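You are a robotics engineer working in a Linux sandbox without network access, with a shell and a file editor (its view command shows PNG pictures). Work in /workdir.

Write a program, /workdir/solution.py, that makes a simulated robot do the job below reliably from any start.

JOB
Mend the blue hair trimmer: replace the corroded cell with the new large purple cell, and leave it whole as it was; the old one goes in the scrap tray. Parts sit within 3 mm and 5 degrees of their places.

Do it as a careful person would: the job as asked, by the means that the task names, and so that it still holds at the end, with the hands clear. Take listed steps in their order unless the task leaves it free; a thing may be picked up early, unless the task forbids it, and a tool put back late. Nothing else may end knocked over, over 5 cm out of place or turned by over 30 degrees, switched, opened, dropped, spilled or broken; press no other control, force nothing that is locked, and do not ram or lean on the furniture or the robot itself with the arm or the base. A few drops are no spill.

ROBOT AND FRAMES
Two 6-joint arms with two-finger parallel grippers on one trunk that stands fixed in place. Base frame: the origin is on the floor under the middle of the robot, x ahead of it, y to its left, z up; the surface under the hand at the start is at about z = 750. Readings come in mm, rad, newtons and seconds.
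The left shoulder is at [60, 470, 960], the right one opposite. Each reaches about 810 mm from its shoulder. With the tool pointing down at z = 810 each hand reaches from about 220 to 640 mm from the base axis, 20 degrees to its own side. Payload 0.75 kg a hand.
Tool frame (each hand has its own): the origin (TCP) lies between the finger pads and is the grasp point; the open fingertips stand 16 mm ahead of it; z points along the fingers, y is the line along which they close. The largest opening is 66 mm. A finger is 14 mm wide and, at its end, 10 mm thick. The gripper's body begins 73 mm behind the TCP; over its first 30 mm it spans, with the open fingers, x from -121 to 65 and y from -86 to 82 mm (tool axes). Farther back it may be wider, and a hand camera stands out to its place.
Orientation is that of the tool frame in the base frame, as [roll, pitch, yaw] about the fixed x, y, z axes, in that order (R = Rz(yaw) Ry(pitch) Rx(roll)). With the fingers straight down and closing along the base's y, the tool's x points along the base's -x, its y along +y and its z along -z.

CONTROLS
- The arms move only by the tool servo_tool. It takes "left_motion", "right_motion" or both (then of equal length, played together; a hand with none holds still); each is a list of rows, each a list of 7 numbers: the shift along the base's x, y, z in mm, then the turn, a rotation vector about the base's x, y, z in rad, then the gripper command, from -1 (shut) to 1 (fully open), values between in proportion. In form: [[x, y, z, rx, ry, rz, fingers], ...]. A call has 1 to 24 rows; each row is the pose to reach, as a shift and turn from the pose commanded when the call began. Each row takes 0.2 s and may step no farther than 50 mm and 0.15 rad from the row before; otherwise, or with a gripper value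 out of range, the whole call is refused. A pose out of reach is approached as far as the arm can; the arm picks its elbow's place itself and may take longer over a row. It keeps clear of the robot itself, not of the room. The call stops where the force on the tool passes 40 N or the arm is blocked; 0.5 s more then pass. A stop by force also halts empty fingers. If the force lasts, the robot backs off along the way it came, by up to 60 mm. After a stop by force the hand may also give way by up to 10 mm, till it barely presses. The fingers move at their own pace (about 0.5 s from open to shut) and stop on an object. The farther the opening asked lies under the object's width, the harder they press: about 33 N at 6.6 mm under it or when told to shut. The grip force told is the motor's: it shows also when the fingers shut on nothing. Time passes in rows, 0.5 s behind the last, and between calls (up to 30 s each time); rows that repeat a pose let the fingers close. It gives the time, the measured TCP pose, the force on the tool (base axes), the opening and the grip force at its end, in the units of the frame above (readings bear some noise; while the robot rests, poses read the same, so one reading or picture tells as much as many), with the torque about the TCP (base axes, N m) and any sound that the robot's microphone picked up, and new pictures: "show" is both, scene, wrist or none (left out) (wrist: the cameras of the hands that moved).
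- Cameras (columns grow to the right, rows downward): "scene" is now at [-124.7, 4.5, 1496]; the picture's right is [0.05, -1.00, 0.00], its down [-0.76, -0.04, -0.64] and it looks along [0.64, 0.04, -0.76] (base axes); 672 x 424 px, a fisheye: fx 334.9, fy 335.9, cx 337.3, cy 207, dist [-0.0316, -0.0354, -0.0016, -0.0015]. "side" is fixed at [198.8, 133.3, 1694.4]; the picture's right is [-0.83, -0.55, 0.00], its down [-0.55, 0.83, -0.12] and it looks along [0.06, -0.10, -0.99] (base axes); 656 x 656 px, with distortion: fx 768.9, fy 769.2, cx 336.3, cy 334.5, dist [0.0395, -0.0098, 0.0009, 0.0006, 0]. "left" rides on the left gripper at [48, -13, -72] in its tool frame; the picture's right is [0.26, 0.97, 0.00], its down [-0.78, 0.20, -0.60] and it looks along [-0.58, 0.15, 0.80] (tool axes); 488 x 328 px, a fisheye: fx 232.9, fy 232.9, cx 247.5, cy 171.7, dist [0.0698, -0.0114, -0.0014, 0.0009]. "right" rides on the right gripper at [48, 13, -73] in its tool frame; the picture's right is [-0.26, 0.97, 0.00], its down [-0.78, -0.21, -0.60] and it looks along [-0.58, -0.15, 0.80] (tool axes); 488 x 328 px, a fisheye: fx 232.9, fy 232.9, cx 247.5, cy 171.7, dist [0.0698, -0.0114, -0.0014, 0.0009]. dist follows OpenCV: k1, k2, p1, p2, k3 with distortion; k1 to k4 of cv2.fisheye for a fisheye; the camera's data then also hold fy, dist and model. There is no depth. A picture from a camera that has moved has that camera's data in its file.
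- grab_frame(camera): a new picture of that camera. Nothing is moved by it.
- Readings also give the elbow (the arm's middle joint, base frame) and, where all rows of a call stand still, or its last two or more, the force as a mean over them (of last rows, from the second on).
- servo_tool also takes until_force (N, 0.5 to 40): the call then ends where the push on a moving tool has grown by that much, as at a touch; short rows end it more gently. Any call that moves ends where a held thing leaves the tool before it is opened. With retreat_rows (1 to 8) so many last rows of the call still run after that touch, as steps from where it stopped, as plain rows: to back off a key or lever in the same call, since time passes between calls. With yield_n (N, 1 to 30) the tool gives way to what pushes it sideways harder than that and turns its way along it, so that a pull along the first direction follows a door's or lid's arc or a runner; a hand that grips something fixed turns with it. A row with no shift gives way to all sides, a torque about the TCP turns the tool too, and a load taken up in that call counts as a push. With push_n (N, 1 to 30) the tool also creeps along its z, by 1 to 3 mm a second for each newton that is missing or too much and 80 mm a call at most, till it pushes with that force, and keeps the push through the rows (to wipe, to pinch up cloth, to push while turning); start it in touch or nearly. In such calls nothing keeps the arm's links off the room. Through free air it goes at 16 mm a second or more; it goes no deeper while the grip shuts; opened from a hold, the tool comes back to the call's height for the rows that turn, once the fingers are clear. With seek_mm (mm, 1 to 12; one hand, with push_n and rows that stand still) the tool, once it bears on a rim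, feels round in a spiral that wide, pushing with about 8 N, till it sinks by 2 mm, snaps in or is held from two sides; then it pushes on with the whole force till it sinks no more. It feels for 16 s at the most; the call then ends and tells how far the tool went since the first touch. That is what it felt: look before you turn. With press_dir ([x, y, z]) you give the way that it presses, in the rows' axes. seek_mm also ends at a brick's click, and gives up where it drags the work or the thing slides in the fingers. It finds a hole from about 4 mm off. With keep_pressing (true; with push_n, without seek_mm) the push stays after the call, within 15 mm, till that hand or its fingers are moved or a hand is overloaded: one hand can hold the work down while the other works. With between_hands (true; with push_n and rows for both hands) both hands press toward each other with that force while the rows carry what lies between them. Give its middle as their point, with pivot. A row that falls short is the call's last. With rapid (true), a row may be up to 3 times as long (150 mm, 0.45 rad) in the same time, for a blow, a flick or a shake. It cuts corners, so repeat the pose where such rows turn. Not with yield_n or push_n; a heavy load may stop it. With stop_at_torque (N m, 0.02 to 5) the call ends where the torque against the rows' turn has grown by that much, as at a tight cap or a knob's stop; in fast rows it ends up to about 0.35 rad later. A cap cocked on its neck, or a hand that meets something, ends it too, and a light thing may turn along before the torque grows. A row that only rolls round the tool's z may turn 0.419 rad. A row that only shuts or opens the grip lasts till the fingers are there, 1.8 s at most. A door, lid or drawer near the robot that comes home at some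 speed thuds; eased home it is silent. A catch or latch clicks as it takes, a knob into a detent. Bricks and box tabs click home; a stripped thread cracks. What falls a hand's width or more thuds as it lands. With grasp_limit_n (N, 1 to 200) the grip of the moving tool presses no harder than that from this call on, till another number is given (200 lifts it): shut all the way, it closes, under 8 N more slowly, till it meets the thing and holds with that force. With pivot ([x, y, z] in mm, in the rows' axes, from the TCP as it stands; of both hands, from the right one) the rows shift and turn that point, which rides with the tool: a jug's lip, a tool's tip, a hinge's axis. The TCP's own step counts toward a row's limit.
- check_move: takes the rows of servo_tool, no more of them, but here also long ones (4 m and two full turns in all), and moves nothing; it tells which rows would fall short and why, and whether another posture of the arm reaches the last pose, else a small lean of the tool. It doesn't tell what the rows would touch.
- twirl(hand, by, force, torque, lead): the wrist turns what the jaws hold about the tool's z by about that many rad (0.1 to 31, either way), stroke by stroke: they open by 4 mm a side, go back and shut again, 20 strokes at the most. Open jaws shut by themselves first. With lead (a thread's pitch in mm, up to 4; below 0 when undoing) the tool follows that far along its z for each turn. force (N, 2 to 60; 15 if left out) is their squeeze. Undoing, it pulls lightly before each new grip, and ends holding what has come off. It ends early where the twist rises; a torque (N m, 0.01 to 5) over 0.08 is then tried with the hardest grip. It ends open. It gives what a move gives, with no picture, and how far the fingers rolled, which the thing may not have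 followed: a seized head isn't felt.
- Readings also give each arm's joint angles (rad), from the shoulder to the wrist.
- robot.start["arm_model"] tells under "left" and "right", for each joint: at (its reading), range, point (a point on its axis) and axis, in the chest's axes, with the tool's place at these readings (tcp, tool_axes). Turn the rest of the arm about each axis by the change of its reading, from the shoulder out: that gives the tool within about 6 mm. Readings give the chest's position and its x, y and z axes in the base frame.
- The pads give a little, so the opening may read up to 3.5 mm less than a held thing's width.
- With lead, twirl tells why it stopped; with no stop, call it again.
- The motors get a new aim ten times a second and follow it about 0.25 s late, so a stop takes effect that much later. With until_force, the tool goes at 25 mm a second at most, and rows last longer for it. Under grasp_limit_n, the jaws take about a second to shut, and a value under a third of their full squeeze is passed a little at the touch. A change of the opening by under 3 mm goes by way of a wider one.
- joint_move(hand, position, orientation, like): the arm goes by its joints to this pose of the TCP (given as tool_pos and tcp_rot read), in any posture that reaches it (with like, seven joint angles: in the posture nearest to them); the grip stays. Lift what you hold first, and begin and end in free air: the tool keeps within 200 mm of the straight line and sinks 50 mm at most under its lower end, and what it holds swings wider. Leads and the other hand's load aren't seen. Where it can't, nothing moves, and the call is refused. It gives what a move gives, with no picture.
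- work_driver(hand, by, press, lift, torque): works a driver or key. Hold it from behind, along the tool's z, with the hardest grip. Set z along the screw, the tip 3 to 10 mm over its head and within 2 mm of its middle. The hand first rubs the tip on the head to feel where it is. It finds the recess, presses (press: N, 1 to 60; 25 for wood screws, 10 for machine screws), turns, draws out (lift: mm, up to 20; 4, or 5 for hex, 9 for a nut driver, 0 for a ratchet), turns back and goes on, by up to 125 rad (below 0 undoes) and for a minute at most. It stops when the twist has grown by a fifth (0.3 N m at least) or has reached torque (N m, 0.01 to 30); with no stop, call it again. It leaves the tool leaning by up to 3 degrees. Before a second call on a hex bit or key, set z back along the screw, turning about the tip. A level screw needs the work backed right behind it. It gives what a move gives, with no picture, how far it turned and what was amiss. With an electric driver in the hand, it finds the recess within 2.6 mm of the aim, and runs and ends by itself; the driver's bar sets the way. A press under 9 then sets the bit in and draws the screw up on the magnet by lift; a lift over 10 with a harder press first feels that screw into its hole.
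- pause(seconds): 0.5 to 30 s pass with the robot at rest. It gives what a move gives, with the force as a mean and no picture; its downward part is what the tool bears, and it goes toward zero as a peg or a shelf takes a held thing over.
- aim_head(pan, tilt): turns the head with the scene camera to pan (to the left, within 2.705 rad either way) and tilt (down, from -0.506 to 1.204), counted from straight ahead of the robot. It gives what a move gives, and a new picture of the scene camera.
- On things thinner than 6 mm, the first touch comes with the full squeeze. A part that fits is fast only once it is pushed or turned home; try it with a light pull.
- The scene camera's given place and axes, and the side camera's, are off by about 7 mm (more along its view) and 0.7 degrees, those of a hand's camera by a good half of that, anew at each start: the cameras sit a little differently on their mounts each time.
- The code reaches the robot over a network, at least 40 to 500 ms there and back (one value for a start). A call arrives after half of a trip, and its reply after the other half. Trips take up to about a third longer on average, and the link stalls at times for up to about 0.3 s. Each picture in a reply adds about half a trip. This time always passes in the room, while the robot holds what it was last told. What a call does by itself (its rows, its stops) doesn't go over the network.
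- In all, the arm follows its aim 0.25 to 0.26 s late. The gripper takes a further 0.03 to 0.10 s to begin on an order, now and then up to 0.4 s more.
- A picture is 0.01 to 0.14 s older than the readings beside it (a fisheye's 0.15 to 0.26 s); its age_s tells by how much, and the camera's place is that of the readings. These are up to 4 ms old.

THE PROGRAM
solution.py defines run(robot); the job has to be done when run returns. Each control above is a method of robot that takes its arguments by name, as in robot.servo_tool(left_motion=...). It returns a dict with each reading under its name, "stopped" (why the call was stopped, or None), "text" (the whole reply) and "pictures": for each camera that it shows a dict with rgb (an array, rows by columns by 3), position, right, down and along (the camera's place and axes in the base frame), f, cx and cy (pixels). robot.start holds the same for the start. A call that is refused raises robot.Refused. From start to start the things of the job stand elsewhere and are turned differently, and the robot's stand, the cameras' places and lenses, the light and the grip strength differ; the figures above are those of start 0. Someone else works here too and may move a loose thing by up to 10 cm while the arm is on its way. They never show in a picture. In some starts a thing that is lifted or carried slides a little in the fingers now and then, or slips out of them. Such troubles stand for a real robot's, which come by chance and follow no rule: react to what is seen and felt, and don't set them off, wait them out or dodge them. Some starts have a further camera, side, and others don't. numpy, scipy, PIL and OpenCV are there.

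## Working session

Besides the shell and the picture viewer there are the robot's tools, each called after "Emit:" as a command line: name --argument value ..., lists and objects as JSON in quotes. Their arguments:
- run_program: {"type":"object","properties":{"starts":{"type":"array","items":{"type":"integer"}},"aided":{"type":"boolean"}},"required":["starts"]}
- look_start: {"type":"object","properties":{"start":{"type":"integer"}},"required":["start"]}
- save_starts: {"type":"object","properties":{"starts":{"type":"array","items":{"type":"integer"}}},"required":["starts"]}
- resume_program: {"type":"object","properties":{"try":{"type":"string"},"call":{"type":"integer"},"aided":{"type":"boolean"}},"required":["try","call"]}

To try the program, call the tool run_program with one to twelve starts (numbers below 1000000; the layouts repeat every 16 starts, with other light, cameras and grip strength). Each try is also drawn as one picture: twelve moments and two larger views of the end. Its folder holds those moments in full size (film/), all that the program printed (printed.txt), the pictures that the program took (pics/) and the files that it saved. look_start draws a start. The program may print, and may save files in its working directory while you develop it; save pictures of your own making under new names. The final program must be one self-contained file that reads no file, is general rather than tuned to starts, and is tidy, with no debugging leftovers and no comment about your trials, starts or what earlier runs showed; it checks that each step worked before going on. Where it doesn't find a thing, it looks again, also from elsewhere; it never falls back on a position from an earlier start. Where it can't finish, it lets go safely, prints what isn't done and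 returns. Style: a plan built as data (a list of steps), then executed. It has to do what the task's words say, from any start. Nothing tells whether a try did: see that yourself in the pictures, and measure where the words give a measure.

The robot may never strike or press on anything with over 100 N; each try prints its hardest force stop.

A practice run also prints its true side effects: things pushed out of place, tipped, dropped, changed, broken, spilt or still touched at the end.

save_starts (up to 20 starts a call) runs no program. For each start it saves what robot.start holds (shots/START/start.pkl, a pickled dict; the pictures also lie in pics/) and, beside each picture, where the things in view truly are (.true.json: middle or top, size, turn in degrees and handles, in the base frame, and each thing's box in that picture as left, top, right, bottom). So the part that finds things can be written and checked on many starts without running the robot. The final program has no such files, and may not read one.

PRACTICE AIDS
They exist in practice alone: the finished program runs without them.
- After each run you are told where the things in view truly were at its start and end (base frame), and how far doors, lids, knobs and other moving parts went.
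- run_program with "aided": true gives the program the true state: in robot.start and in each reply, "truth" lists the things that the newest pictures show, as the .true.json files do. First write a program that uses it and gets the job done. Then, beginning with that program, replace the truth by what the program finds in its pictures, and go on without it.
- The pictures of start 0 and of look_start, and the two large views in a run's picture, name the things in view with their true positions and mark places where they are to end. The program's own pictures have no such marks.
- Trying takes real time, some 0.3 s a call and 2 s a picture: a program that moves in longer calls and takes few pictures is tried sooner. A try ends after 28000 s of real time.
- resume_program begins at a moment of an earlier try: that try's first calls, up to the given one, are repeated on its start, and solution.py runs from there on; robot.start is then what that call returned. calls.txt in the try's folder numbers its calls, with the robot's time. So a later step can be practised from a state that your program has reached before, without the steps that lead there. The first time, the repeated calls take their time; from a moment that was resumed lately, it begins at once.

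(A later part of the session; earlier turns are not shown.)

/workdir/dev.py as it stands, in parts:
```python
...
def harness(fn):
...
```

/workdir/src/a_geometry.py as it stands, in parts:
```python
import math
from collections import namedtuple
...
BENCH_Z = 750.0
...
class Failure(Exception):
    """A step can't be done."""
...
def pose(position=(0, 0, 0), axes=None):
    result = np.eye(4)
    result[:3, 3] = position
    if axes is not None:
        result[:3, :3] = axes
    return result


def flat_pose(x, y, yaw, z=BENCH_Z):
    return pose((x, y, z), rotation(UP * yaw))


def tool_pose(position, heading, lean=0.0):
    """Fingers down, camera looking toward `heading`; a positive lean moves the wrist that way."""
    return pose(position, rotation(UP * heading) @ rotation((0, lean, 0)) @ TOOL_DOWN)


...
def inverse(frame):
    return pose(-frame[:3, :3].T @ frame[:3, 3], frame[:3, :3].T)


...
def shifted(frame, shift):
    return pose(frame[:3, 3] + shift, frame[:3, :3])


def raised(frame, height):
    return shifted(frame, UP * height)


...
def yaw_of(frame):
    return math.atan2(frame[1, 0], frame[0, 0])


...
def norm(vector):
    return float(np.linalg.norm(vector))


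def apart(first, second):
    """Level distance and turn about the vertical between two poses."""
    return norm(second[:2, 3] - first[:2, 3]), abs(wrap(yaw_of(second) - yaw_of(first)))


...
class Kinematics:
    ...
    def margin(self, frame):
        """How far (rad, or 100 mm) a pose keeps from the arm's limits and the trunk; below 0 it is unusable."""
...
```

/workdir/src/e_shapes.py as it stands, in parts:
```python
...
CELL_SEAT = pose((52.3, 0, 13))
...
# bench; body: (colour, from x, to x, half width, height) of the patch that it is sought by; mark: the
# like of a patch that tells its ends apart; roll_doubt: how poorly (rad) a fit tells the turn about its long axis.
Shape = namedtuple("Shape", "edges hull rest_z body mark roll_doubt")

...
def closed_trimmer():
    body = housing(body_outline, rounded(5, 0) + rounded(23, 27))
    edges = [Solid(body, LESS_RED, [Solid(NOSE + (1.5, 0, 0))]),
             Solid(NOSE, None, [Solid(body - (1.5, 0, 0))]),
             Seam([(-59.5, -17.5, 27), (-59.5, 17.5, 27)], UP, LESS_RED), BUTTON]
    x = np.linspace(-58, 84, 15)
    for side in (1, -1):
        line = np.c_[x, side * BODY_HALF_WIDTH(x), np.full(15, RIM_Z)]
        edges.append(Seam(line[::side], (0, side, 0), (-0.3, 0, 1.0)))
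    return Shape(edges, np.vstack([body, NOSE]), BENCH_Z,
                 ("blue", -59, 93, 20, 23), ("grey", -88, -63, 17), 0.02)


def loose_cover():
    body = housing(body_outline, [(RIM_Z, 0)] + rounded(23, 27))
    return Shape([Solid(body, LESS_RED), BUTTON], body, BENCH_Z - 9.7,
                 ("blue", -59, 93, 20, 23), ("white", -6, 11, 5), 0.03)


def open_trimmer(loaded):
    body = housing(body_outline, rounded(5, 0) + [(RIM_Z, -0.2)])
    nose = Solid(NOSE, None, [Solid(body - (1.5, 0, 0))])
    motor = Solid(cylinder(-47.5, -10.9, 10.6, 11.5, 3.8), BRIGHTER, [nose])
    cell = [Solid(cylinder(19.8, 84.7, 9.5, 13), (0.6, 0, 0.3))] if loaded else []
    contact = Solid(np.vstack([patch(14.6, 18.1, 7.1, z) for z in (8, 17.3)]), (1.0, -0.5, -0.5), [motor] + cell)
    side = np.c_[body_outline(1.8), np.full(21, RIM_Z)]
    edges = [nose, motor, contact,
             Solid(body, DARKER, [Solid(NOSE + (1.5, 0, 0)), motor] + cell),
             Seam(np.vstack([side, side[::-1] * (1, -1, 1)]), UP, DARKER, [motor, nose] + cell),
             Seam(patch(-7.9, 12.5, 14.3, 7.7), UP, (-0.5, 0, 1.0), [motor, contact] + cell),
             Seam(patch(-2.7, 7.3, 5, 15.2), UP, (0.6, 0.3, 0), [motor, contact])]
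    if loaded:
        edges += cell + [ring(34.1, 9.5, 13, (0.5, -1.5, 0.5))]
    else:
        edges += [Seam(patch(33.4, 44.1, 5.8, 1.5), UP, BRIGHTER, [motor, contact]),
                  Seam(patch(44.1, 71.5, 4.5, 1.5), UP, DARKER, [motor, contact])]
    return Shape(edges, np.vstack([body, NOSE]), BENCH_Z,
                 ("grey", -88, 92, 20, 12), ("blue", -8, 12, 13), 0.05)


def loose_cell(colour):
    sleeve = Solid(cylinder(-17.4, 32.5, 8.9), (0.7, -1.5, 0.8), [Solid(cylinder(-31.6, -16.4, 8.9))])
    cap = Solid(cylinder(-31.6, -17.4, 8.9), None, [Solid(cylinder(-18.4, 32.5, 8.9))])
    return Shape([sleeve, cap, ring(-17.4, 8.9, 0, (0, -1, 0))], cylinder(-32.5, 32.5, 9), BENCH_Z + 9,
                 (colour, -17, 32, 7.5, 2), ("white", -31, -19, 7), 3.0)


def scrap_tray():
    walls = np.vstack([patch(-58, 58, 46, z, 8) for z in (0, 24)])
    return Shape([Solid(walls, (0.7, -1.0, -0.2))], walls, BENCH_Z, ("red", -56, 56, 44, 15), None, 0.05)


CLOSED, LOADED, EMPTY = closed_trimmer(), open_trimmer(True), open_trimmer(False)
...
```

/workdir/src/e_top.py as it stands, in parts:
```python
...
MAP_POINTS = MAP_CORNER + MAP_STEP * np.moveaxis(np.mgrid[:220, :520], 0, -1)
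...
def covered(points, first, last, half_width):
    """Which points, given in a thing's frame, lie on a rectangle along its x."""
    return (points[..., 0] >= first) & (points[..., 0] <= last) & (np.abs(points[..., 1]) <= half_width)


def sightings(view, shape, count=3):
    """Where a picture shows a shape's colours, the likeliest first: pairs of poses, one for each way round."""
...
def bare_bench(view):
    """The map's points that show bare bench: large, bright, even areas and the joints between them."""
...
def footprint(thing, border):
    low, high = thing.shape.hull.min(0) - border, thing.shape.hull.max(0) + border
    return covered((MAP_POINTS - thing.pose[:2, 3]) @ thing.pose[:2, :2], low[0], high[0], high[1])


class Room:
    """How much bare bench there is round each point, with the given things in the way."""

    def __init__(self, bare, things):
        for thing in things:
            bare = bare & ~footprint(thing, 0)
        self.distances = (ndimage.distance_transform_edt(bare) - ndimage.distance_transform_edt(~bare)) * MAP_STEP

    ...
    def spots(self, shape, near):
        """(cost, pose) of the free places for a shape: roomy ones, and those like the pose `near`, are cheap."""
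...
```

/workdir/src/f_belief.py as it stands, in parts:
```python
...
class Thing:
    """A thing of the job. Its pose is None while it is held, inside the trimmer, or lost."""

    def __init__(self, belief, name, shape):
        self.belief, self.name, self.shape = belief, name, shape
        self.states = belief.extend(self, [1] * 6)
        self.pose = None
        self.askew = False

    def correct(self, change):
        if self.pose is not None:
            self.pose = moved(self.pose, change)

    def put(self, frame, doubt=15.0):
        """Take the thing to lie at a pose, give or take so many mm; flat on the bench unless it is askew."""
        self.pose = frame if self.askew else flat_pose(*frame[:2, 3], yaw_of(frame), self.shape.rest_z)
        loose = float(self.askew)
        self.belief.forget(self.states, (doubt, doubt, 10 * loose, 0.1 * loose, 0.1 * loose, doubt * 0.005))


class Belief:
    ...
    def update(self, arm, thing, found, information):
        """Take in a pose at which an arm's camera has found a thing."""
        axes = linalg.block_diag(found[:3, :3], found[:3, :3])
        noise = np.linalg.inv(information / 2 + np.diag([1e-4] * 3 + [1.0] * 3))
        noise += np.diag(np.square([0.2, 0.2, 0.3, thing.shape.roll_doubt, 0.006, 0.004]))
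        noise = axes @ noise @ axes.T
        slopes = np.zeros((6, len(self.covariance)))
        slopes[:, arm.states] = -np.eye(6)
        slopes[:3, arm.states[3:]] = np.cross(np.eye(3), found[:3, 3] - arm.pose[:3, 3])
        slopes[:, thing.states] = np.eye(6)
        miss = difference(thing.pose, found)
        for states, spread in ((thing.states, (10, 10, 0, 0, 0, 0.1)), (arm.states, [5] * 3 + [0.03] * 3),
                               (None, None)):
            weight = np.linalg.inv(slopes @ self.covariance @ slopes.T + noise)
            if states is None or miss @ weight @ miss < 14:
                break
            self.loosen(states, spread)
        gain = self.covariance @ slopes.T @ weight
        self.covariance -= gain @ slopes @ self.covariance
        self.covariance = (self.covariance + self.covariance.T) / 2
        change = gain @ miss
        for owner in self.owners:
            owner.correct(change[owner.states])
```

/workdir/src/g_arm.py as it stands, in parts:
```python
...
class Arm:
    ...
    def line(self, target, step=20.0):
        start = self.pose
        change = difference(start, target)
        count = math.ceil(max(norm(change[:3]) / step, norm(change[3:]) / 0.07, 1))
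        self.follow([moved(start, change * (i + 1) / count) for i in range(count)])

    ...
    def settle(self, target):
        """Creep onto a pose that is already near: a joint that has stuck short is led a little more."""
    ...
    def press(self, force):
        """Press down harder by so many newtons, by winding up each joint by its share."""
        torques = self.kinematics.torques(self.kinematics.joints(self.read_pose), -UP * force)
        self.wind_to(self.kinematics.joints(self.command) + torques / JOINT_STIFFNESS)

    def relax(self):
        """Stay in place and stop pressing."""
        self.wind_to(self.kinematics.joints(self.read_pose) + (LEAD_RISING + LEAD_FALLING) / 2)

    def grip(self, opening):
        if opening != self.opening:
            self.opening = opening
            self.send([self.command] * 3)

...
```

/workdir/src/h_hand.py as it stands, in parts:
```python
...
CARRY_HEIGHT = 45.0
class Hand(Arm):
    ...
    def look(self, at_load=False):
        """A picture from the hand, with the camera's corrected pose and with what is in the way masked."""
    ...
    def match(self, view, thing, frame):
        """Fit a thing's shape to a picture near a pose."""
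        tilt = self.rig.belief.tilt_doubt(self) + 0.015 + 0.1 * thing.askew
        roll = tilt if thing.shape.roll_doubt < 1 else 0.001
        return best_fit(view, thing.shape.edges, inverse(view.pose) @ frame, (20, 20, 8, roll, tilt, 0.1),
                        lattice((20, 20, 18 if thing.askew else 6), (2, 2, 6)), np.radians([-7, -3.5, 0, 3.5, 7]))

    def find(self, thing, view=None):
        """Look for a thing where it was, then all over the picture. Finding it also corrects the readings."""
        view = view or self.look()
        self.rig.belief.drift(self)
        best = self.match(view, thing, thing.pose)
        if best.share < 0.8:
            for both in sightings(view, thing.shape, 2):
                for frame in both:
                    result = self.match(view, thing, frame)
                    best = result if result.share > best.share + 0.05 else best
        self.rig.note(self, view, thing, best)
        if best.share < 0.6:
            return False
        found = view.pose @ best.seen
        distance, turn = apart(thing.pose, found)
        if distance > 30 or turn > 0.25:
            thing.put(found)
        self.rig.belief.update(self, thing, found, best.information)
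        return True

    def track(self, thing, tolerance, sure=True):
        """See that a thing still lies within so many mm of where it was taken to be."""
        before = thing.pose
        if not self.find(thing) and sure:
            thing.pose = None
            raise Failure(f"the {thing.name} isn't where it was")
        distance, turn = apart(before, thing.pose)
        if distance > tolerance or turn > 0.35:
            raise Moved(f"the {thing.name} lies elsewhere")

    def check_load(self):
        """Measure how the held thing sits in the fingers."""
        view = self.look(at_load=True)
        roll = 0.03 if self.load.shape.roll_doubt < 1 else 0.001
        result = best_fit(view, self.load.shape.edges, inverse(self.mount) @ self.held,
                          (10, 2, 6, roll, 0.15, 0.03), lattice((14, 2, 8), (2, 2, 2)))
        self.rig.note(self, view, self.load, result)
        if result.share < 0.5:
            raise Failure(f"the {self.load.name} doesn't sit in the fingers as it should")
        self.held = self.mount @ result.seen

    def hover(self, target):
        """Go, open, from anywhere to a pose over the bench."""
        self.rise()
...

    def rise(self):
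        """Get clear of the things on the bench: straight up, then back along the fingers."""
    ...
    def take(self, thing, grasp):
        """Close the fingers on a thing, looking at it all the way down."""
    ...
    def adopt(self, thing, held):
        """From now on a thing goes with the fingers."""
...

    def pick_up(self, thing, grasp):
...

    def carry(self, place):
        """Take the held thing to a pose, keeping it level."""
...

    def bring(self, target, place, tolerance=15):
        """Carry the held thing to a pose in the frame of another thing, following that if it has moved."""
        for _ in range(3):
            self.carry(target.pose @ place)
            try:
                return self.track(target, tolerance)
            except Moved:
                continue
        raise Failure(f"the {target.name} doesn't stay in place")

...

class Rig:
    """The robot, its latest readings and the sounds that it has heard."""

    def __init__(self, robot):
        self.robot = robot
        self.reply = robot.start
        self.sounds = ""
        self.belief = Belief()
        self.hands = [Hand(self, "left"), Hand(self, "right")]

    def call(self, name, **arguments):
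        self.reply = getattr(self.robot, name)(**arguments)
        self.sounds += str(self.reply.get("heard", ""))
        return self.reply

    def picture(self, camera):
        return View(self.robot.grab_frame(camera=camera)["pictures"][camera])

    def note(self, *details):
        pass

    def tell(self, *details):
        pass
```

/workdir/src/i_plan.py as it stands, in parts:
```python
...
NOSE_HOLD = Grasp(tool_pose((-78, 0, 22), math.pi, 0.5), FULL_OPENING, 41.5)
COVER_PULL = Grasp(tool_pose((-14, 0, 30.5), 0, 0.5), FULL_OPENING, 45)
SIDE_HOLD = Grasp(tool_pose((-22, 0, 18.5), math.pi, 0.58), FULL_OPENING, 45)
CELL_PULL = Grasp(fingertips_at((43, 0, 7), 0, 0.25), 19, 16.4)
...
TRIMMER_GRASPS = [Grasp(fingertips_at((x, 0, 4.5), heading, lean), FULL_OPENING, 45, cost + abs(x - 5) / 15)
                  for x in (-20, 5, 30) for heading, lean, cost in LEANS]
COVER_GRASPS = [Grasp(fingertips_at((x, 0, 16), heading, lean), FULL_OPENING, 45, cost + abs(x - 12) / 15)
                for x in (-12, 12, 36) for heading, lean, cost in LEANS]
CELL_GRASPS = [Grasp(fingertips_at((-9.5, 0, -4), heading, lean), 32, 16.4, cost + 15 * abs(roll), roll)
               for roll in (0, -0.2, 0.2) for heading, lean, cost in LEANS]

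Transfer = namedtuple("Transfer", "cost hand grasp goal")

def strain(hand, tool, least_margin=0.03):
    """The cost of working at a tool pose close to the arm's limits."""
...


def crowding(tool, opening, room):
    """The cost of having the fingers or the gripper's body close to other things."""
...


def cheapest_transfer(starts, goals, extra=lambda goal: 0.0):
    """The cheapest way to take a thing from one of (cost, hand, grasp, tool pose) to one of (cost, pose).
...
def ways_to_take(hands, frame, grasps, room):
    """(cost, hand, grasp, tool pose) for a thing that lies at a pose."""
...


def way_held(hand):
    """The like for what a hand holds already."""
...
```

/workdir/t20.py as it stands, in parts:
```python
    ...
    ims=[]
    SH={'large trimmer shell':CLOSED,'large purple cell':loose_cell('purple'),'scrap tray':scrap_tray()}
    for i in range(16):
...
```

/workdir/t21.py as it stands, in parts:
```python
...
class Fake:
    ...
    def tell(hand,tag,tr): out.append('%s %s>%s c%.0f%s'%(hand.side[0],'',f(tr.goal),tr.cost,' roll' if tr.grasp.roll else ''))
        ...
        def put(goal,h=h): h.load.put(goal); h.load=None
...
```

View /workdir/v/m.png

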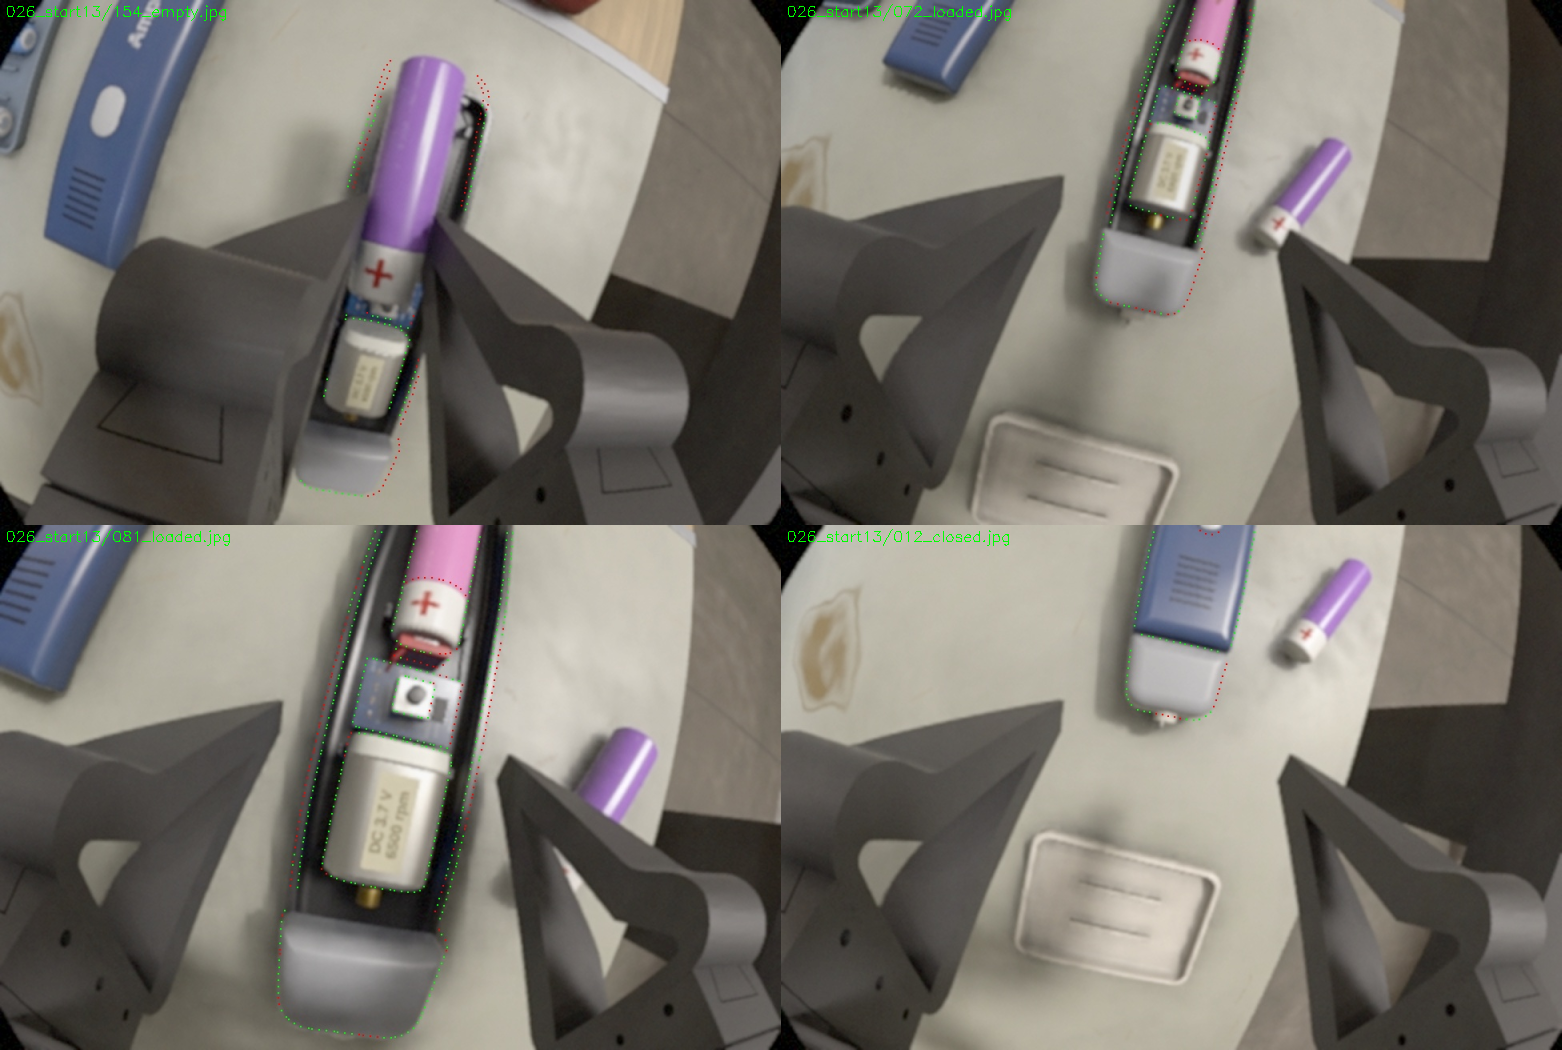

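```bash
cd /workdir && python - <<'E'
s=open('src/e_shapes.py').read()
s=s.replace('''like of a patch that tells its ends apart; roll_doubt: how poorly (rad) a fit tells the turn about its long axis.
Shape = namedtuple("Shape", "edges hull rest_z body mark roll_doubt")''','''like of a patch that tells its ends apart; doubt: how well a fit can tell its three shifts and three turns.
Shape = namedtuple("Shape", "edges hull rest_z body mark doubt")''')
s=s.replace('("grey", -88, -63, 17), 0.02)','("grey", -88, -63, 17), (0.3, 0.3, 0.5, 0.02, 0.008, 0.005))')
s=s.replace('("white", -6, 11, 5), 0.03)','("white", -6, 11, 5), (0.3, 0.3, 0.6, 0.03, 0.008, 0.005))')
s=s.replace('("blue", -8, 12, 13), 0.05)','("blue", -8, 12, 13), (0.3, 0.3, 0.6, 0.04, 0.01, 0.005))')
s=s.replace('("white", -31, -19, 7), 3.0)','("white", -31, -19, 7), (0.3, 0.3, 0.8, 3.0, 0.03, 0.008))')
s=s.replace('BENCH_Z, ("red", -56, 56, 44, 15), None, 0.05)','BENCH_Z,\n                 ("red", -56, 56, 44, 15), None, (2, 2, 15, 0.1, 0.1, 0.03))')
open('src/e_shapes.py','w').write(s)

s=open('src/f_belief.py').read()
s=s.replace('''"""A thing of the job. Its pose is None while it is held, inside the trimmer, or lost."""''','''"""A thing of the job. Its pose is None while it is held or sits in the trimmer."""''')
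s=s.replace("        self.askew = False\n","        self.askew = self.lost = False\n")
s=s.replace("noise += np.diag(np.square([0.2, 0.2, 0.3, thing.shape.roll_doubt, 0.006, 0.004]))","noise += np.diag(np.square(thing.shape.doubt))")
open('src/f_belief.py','w').write(s)

s=open('src/h_hand.py').read()
s=s.replace("thing.shape.roll_doubt < 1","thing.shape.doubt[3] < 1").replace("self.load.shape.roll_doubt < 1","self.load.shape.doubt[3] < 1")
s=s.replace('''        if distance > 30 or turn > 0.25:
            thing.put(found)
''','''        perched = found[2, 3] - thing.pose[2, 3] > 11 and thing.shape.mark and not thing.askew
        if distance > 30 or turn > 0.25 or perched:
            thing.askew = thing.askew or perched
            thing.put(found)
        thing.lost = False
''')
s=s.replace("            thing.pose = None\n            raise Failure(f\"the {thing.name} isn't","            thing.lost = True\n            raise Failure(f\"the {thing.name} isn't")
a=s.index("    def bring(self"); b=s.index("class Rig")
s=s[:a]+'''    def sight(self, target, places):
        """Carry the held thing to places in the frame of another thing, and see from there where that lies."""
        for _ in range(3):
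            before, seen = target.pose, False
            for place in places:
                if self.margin(target.pose @ place @ inverse(self.held)) > 0.01:
                    self.carry(target.pose @ place)
                    seen |= self.find(target)
                if apart(before, target.pose)[0] > 30:
                    break
            else:
                if seen:
                    return
                break
        target.lost = True
        raise Failure(f"the {target.name} isn't where it was")

    def lower(self, place, heights, give):
        """Let the held thing down by steps until it falls behind by so many mm; gives its height over a pose."""
        target = place @ inverse(self.held)
        for height in heights:
            self.line(raised(target, height), step=8)
            self.rig.tell(self, f"lower {height}", target)
            if self.pose[2, 3] - target[2, 3] - height > give:
                break
        return self.pose[2, 3] - target[2, 3]

    def let_go(self, clearance=12.0):
        """Stop pressing, open by so many mm, and rise."""
        self.load = None
        self.relax()
        self.grip(min(max(self.opening, self.width + clearance), FULL_OPENING))
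        self.rise()

    def put_down(self, place, askew=False):
        """Set the held thing down at a pose, and see it lie there."""
        thing = self.load
        self.carry(raised(place, CARRY_HEIGHT))
        self.check_load()
        if self.lower(place, (14, 7, 3, -1, -5, -9, -13), 3) > 11:
            self.line(raised(place @ inverse(self.held), CARRY_HEIGHT))
            self.rig.taken.append(place[:2, 3])
            raise Failure(f"something is in the way of the {thing.name}")
        thing.askew = askew
        thing.put(place, 5)
        self.let_go()
        self.track(thing, 50)


'''+s[b:]
s=s.replace('''        self.sounds = ""
''','''        self.sounds = ""
        self.taken = []
''')
open('src/h_hand.py','w').write(s)

s=open('src/e_top.py').read()
s=s.replace('''    def __init__(self, bare, things):
''','''    def __init__(self, bare, things, taken):
        for point in taken:
            bare = bare & (np.linalg.norm(MAP_POINTS - point, axis=2) > 60)
''')
open('src/e_top.py','w').write(s)

s=open('src/i_plan.py').read()
s=s.replace('''Transfer = namedtuple(''','''# How a part goes into the trimmer: its seat, the trimmer's shape with and without it, the grasps for holding
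# the trimmer, for pulling the part off and for picking it up loose, the forces (N) for holding and for pushing
# it home, how far (mm) the fingers may open there, and where to hold the part to see past it.
Fitting = namedtuple("Fitting", "seat fitted bare hold pull grasps hold_force push_force clearance lookout")
COVER_FITTING = Fitting(pose(), CLOSED, LOADED, NOSE_HOLD, COVER_PULL, COVER_GRASPS, 8, 12, 12, (0, 50, 32))
CELL_FITTING = Fitting(CELL_SEAT, LOADED, EMPTY, SIDE_HOLD, CELL_PULL, CELL_GRASPS, 15, 20, 3.5, (0, 26, 26))

Transfer = namedtuple(''')
open('src/i_plan.py','w').write(s)
E
cat > src/j_job.py <<'E'


# ---------------------------------------------------------------- the job

HEAD_AIMS = [(0.1, 0.95), (0.55, 0.9), (-0.45, 0.9)]
ATTEMPTS = 7


class Part(Thing):
    """A thing that has a seat in the trimmer."""

    def __init__(self, belief, name, shape, fitting, seated):
        super().__init__(belief, name, shape)
        self.fitting, self.seated = fitting, seated


class Job:
    def __init__(self, robot):
        self.rig = Rig(robot)
        self.hands = self.left, self.right = self.rig.hands
        belief = self.rig.belief
        self.trimmer = Thing(belief, "trimmer", CLOSED)
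        self.tray = Thing(belief, "scrap tray", scrap_tray())
        self.cover = Part(belief, "cover", loose_cover(), COVER_FITTING, True)
        self.old_cell = Part(belief, "corroded cell", loose_cell("pink"), CELL_FITTING, True)
        self.new_cell = Part(belief, "new cell", loose_cell("purple"), CELL_FITTING, False)
        self.things = [self.trimmer, self.tray, self.cover, self.old_cell, self.new_cell]
        self.head_error = np.zeros(3)
        self.bare = self.home = None

    # ---- finding things

    def head_view(self, pan, tilt):
        self.park()
        self.rig.call("aim_head", pan=pan, tilt=tilt)
        view = self.rig.picture("scene")
        view.pose = shifted(view.pose, self.head_error)
        return view

    def viewpoints(self):
        """Pictures of the bench from the head, then from the hands held high over it."""
        for pan, tilt in HEAD_AIMS:
            yield self.head_view(pan, tilt)
        for hand, outward in zip(self.hands, (1, -1)):
            for x, y in ((300, 120), (300, 340), (470, 340), (420, 160)):
                self.work_with(hand).hover(tool_pose((x, y * outward, BENCH_Z + 190), 0, 0.3))
                yield hand.look()

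    def examine(self, thing):
        """Look at a thing from close above; False if it isn't there."""
        options = [(hand, tool_pose((*thing.pose[:2, 3], BENCH_Z + 105), yaw_of(thing.pose) + heading, lean))
                   for hand in self.hands for heading in np.radians([0, 90, 180, 270]) for lean in (0.3, 0.6)]
        hand, tool = max(options, key=lambda option: min(option[0].margin(option[1]), 0.3)
                         - apart(option[0].pose, option[1])[0] / 5000)
        if hand.margin(tool) < 0:
            return False
        self.work_with(hand).hover(tool)
        return hand.find(thing)

    def hunt(self, thing, views):
        """Follow up what the pictures show of a thing, until a hand's camera has it."""
        for view in views:
            for frame, _ in sightings(view, thing.shape):
                if self.within_reach(frame):
                    thing.put(frame)
                    if self.examine(thing):
                        return
        thing.lost = True
        raise Failure(f"the {thing.name} is nowhere to be seen")

    def within_reach(self, frame):
        return any(norm(frame[:2, 3] - hand.kinematics.shoulder[:2]) < 700 for hand in self.hands)

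    def need(self, *things):
        """Find those of the things that have been lost."""
        for thing in things:
            if thing.lost:
                if thing.pose is None or not self.examine(thing):
                    self.hunt(thing, self.viewpoints())
                if isinstance(thing, Part):
                    self.see_if_seated(thing)

    def see_if_seated(self, part):
        miss = inverse(self.trimmer.pose @ part.fitting.seat) @ part.pose
        if norm(miss[:2, 3]) < 5 and miss[2, 3] < 8 and miss[0, 0] > 0.995:
            part.seated, part.pose, self.trimmer.shape = True, None, part.fitting.fitted

    def room(self, without=None):
        things = [thing for thing in self.things if thing is not without and thing.pose is not None]
        return Room(self.bare, things, self.rig.taken)

    # ---- moving things

    def park(self):
        for hand in self.hands:
            hand.park()

    def work_with(self, hand):
        """Get the other hand out of the way."""
        self.hands[hand is self.left].park()
        return hand

    def pick_up_for(self, thing, grasps, goals, extra=lambda goal: 0.0):
        """Pick a thing up so that it can be put at one of the goals; if no hand can do both, hand it on."""
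        room = self.room(thing)
        transfer = cheapest_transfer(ways_to_take(self.hands, thing.pose, grasps, room), goals, extra)
        if transfer.hand is None and len(goals) < 20:
            def onward(spot):
                return cheapest_transfer(ways_to_take(self.hands, spot, grasps, room), goals).cost
            self.move(thing, grasps, list(room.spots(thing.shape, goals[0][1]))[::7], onward)
            transfer = cheapest_transfer(ways_to_take(self.hands, thing.pose, grasps, room), goals)
        if transfer.hand is None:
            raise Failure(f"no hand can move the {thing.name} as is needed")
        self.rig.tell(transfer.hand, "plan", transfer)
        self.work_with(transfer.hand).pick_up(thing, transfer.grasp)
        return transfer

    def move(self, thing, grasps, goals, extra=lambda goal: 0.0):
        transfer = self.pick_up_for(thing, grasps, goals, extra)
        transfer.hand.put_down(transfer.goal)

    def onward(self, hand, goals):
        """The best of the goals for what a hand holds."""
        transfer = cheapest_transfer(way_held(hand), goals)
        if transfer.hand is None:
            raise Failure(f"the {hand.side} hand can't take the {hand.load.name} where it has to go")
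        self.rig.tell(hand, "plan", transfer)
        return transfer

    def set_aside(self, hand):
        """Put what a hand holds on a free part of the bench."""
        hand.put_down(self.onward(hand, self.room().spots(hand.load.shape, hand.pose @ hand.held)).goal)

    def bring_within_reach(self):
        """Lay the trimmer where both hands can work on it, unless it lies so already."""
        room = self.room(self.trimmer)
        grasps = [(self.left, NOSE_HOLD), (self.right, COVER_PULL), (self.left, SIDE_HOLD), (self.right, CELL_PULL)]

        def awkwardness(frame, least_margin=0.08):
            total = 0.0
            for hand, grasp in grasps if self.cover.seated else grasps[2:]:
                if total < math.inf:
                    tool = frame @ grasp.frame
                    total += strain(hand, tool, least_margin) + crowding(tool, grasp.opening, room)
            return total

        if awkwardness(self.trimmer.pose, 0.04) > 25:
            self.move(self.trimmer, TRIMMER_GRASPS, list(room.spots(CLOSED, self.trimmer.pose)), awkwardness)

    def pull_off(self, part):
        """The left hand holds the trimmer down; the right one pulls a part off it and keeps it."""
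        fitting = part.fitting
        self.bring_within_reach()
        self.work_with(self.left).take(self.trimmer, fitting.hold)
        self.right.take(self.trimmer, fitting.pull)
        self.left.press(fitting.hold_force)
        start = self.right.pose
        self.right.adopt(part, inverse(fitting.pull.frame) @ fitting.seat)
        part.seated, self.trimmer.shape = False, fitting.bare
        for height in (5, 10, 16, CARRY_HEIGHT):
            self.right.line(raised(start, height), step=8)
            self.rig.tell(self.right, f"pull {height}", start)
        self.left.let_go()
        self.left.park()
        self.right.check_load()

    def fetch(self, part, goals):
        """Get a part into a hand, off the trimmer or from where it lies. `goals` gives where it may go."""
        if not part.seated:
            return self.pick_up_for(part, part.fitting.grasps, goals())
        self.pull_off(part)
        return self.onward(self.right, goals())

    def snap_in(self, hand, seat, most_force):
        """Push the held part into its seat; False if it doesn't snap in."""
        target = seat @ inverse(hand.held)
        self.rig.sounds = ""
        hand.line(raised(target, 18))
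        hand.settle(raised(target, 16))
        if hand.lower(seat, (12, 9, 6, 3, 0), 6) < 9:
            for force in range(4, most_force + 1, 4):
                snapped = "snap" in self.rig.sounds
                hand.press(4)
                self.rig.tell(hand, f"press {force}", target)
                if snapped:
                    break
        if "snap" in self.rig.sounds:
            return True
        hand.relax()
        hand.line(raised(target, 30), step=8)
        return False

    def install(self, part):
        """Snap a part into the trimmer, and see that it sits there."""
        fitting = part.fitting
        self.need(part, self.trimmer)
        hand = self.fetch(part, lambda: [(0, self.trimmer.pose @ fitting.seat)]).hand
        lookouts = [shifted(fitting.seat, np.multiply(fitting.lookout, (1, side, 1))) for side in (1, -1)]
        lookouts.sort(key=lambda place: apart(self.trimmer.pose @ place, hand.pose)[0])
        hand.carry(raised(self.trimmer.pose @ fitting.seat, CARRY_HEIGHT))
        for aside in (0, 1.5, -1.5):
            hand.sight(self.trimmer, lookouts)
            hand.carry(raised(self.trimmer.pose @ fitting.seat, 24))
            hand.check_load()
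            if self.snap_in(hand, self.trimmer.pose @ shifted(fitting.seat, (aside, 0, 0)), fitting.push_force):
                part.seated, self.trimmer.shape = True, fitting.fitted
                hand.let_go(fitting.clearance)
                self.trimmer.put(self.trimmer.pose, 5)
                return hand.track(self.trimmer, 50)
        raise Failure(f"the {part.name} doesn't snap in")

    # ---- steps

    def survey(self):
        view = self.head_view(*HEAD_AIMS[0])
        self.hunt(self.trimmer, itertools.chain([view], self.viewpoints()))
        for frame, _ in sightings(view, CLOSED):
            if apart(frame, self.trimmer.pose)[0] < 35:
                self.head_error += self.trimmer.pose[:3, 3] - frame[:3, 3]
                view.pose = shifted(view.pose, self.trimmer.pose[:3, 3] - frame[:3, 3])
        self.bare = bare_bench(view)
        for thing in (self.new_cell, self.tray):
            seen = sightings(view, thing.shape, 1)
            if seen:
                thing.put(seen[0][0])
            else:
                self.hunt(thing, self.viewpoints())
        for thing in (self.trimmer, self.new_cell, self.tray):
            self.bare |= footprint(thing, 15)
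        self.home = self.trimmer.pose

    def take_cover_off(self):
        cover = self.cover
        self.need(cover, self.trimmer)
        if cover.seated or (footprint(cover, 15) & footprint(self.trimmer, 0)).any():
            transfer = self.fetch(cover, lambda: list(self.room(cover).spots(cover.shape, self.trimmer.pose)))
            transfer.hand.put_down(transfer.goal)

    def scrapped(self):
        if self.old_cell.pose is None:
            return False
        place = inverse(self.tray.pose) @ self.old_cell.pose
        return covered(place[:3, 3], -50, 50, 38) and place[2, 3] < 24

    def scrap_old_cell(self):
        self.need(self.old_cell, self.tray, self.trimmer)
        if self.scrapped():
            return
        places = [(abs(math.sin(yaw)) * 3, flat_pose(0, 0, yaw, 13)) for yaw in np.radians(range(0, 360, 20))]
        transfer = self.fetch(self.old_cell, lambda: [(cost, self.tray.pose @ place) for cost, place in places])
        place = inverse(self.tray.pose) @ transfer.goal
        transfer.hand.sight(self.tray, [raised(place, CARRY_HEIGHT + 10)])
        transfer.hand.put_down(self.tray.pose @ place, askew=True)
        if not self.scrapped():
            raise Failure("the corroded cell missed the scrap tray")

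    def fit_new_cell(self):
        self.install(self.new_cell)

    def put_cover_on(self):
        self.install(self.cover)

    def put_trimmer_back(self):
        self.need(self.trimmer)
        distance, turn = apart(self.home, self.trimmer.pose)
        if distance > 20 or turn > 0.17:
            self.move(self.trimmer, TRIMMER_GRASPS, [(0, self.home)])

    # ---- trouble

    def clear_hands(self):
        """Set down what is still held, let go and park."""
        for hand in self.hands:
            if hand.load and hand.width < 10:
                thing, place = hand.load, hand.pose @ hand.held
                thing.askew = thing.lost = True
                thing.put(flat_pose(*place[:2, 3], yaw_of(place), thing.shape.rest_z + 6))
                hand.load = None
            if not hand.load and not hand.parked:
                hand.let_go(3.5)
                hand.park()
        for hand in self.hands:
            if hand.load:
                hand.relax()
                hand.rise()
                self.set_aside(hand)
        self.park()

    def attempt(self, step):
        """Do a step, recovering from trouble and trying again; False if it can't be done."""
        for attempt in range(ATTEMPTS):
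            try:
                if attempt:
                    self.clear_hands()
                step(self)
                return True
            except (Failure, self.rig.robot.Refused) as failure:
                print(f"Trouble: {failure}")
        return False


PLAN = [
    ("find the trimmer, the new cell and the scrap tray", Job.survey),
    ("take the cover off", Job.take_cover_off),
    ("put the corroded cell in the scrap tray", Job.scrap_old_cell),
    ("fit the new cell", Job.fit_new_cell),
    ("put the cover back on", Job.put_cover_on),
    ("put the trimmer back where it lay", Job.put_trimmer_back),
    ("take the hands clear", Job.park),
]


def run(robot):
    job = Job(robot)
    for index, (name, step) in enumerate(PLAN):
        if not job.attempt(step):
            job.attempt(Job.clear_hands)
            print("Not done: " + "; ".join(name for name, _ in PLAN[index:]))
            return
    print("Done: the trimmer has its new cell and is closed; the corroded cell is in the scrap tray.")
E
sed -i 's/^import math$/import itertools\nimport math/' src/a_geometry.py
cat > solution.py <<'E'
import sys; sys.path.insert(0,'/workdir')
import dev
dev.ATTEMPTS=3
run=dev.harness(dev.job_run)
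E
python -c "import dev"; python t21.py | grep -c FAIL; (for i in $(seq 40); do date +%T; ps -eo pcpu,pmem,rss,comm --sort=-pcpu | head -5; sleep 30; done > /tmp/ps.log 2>&1 &)
```

```text
0
```

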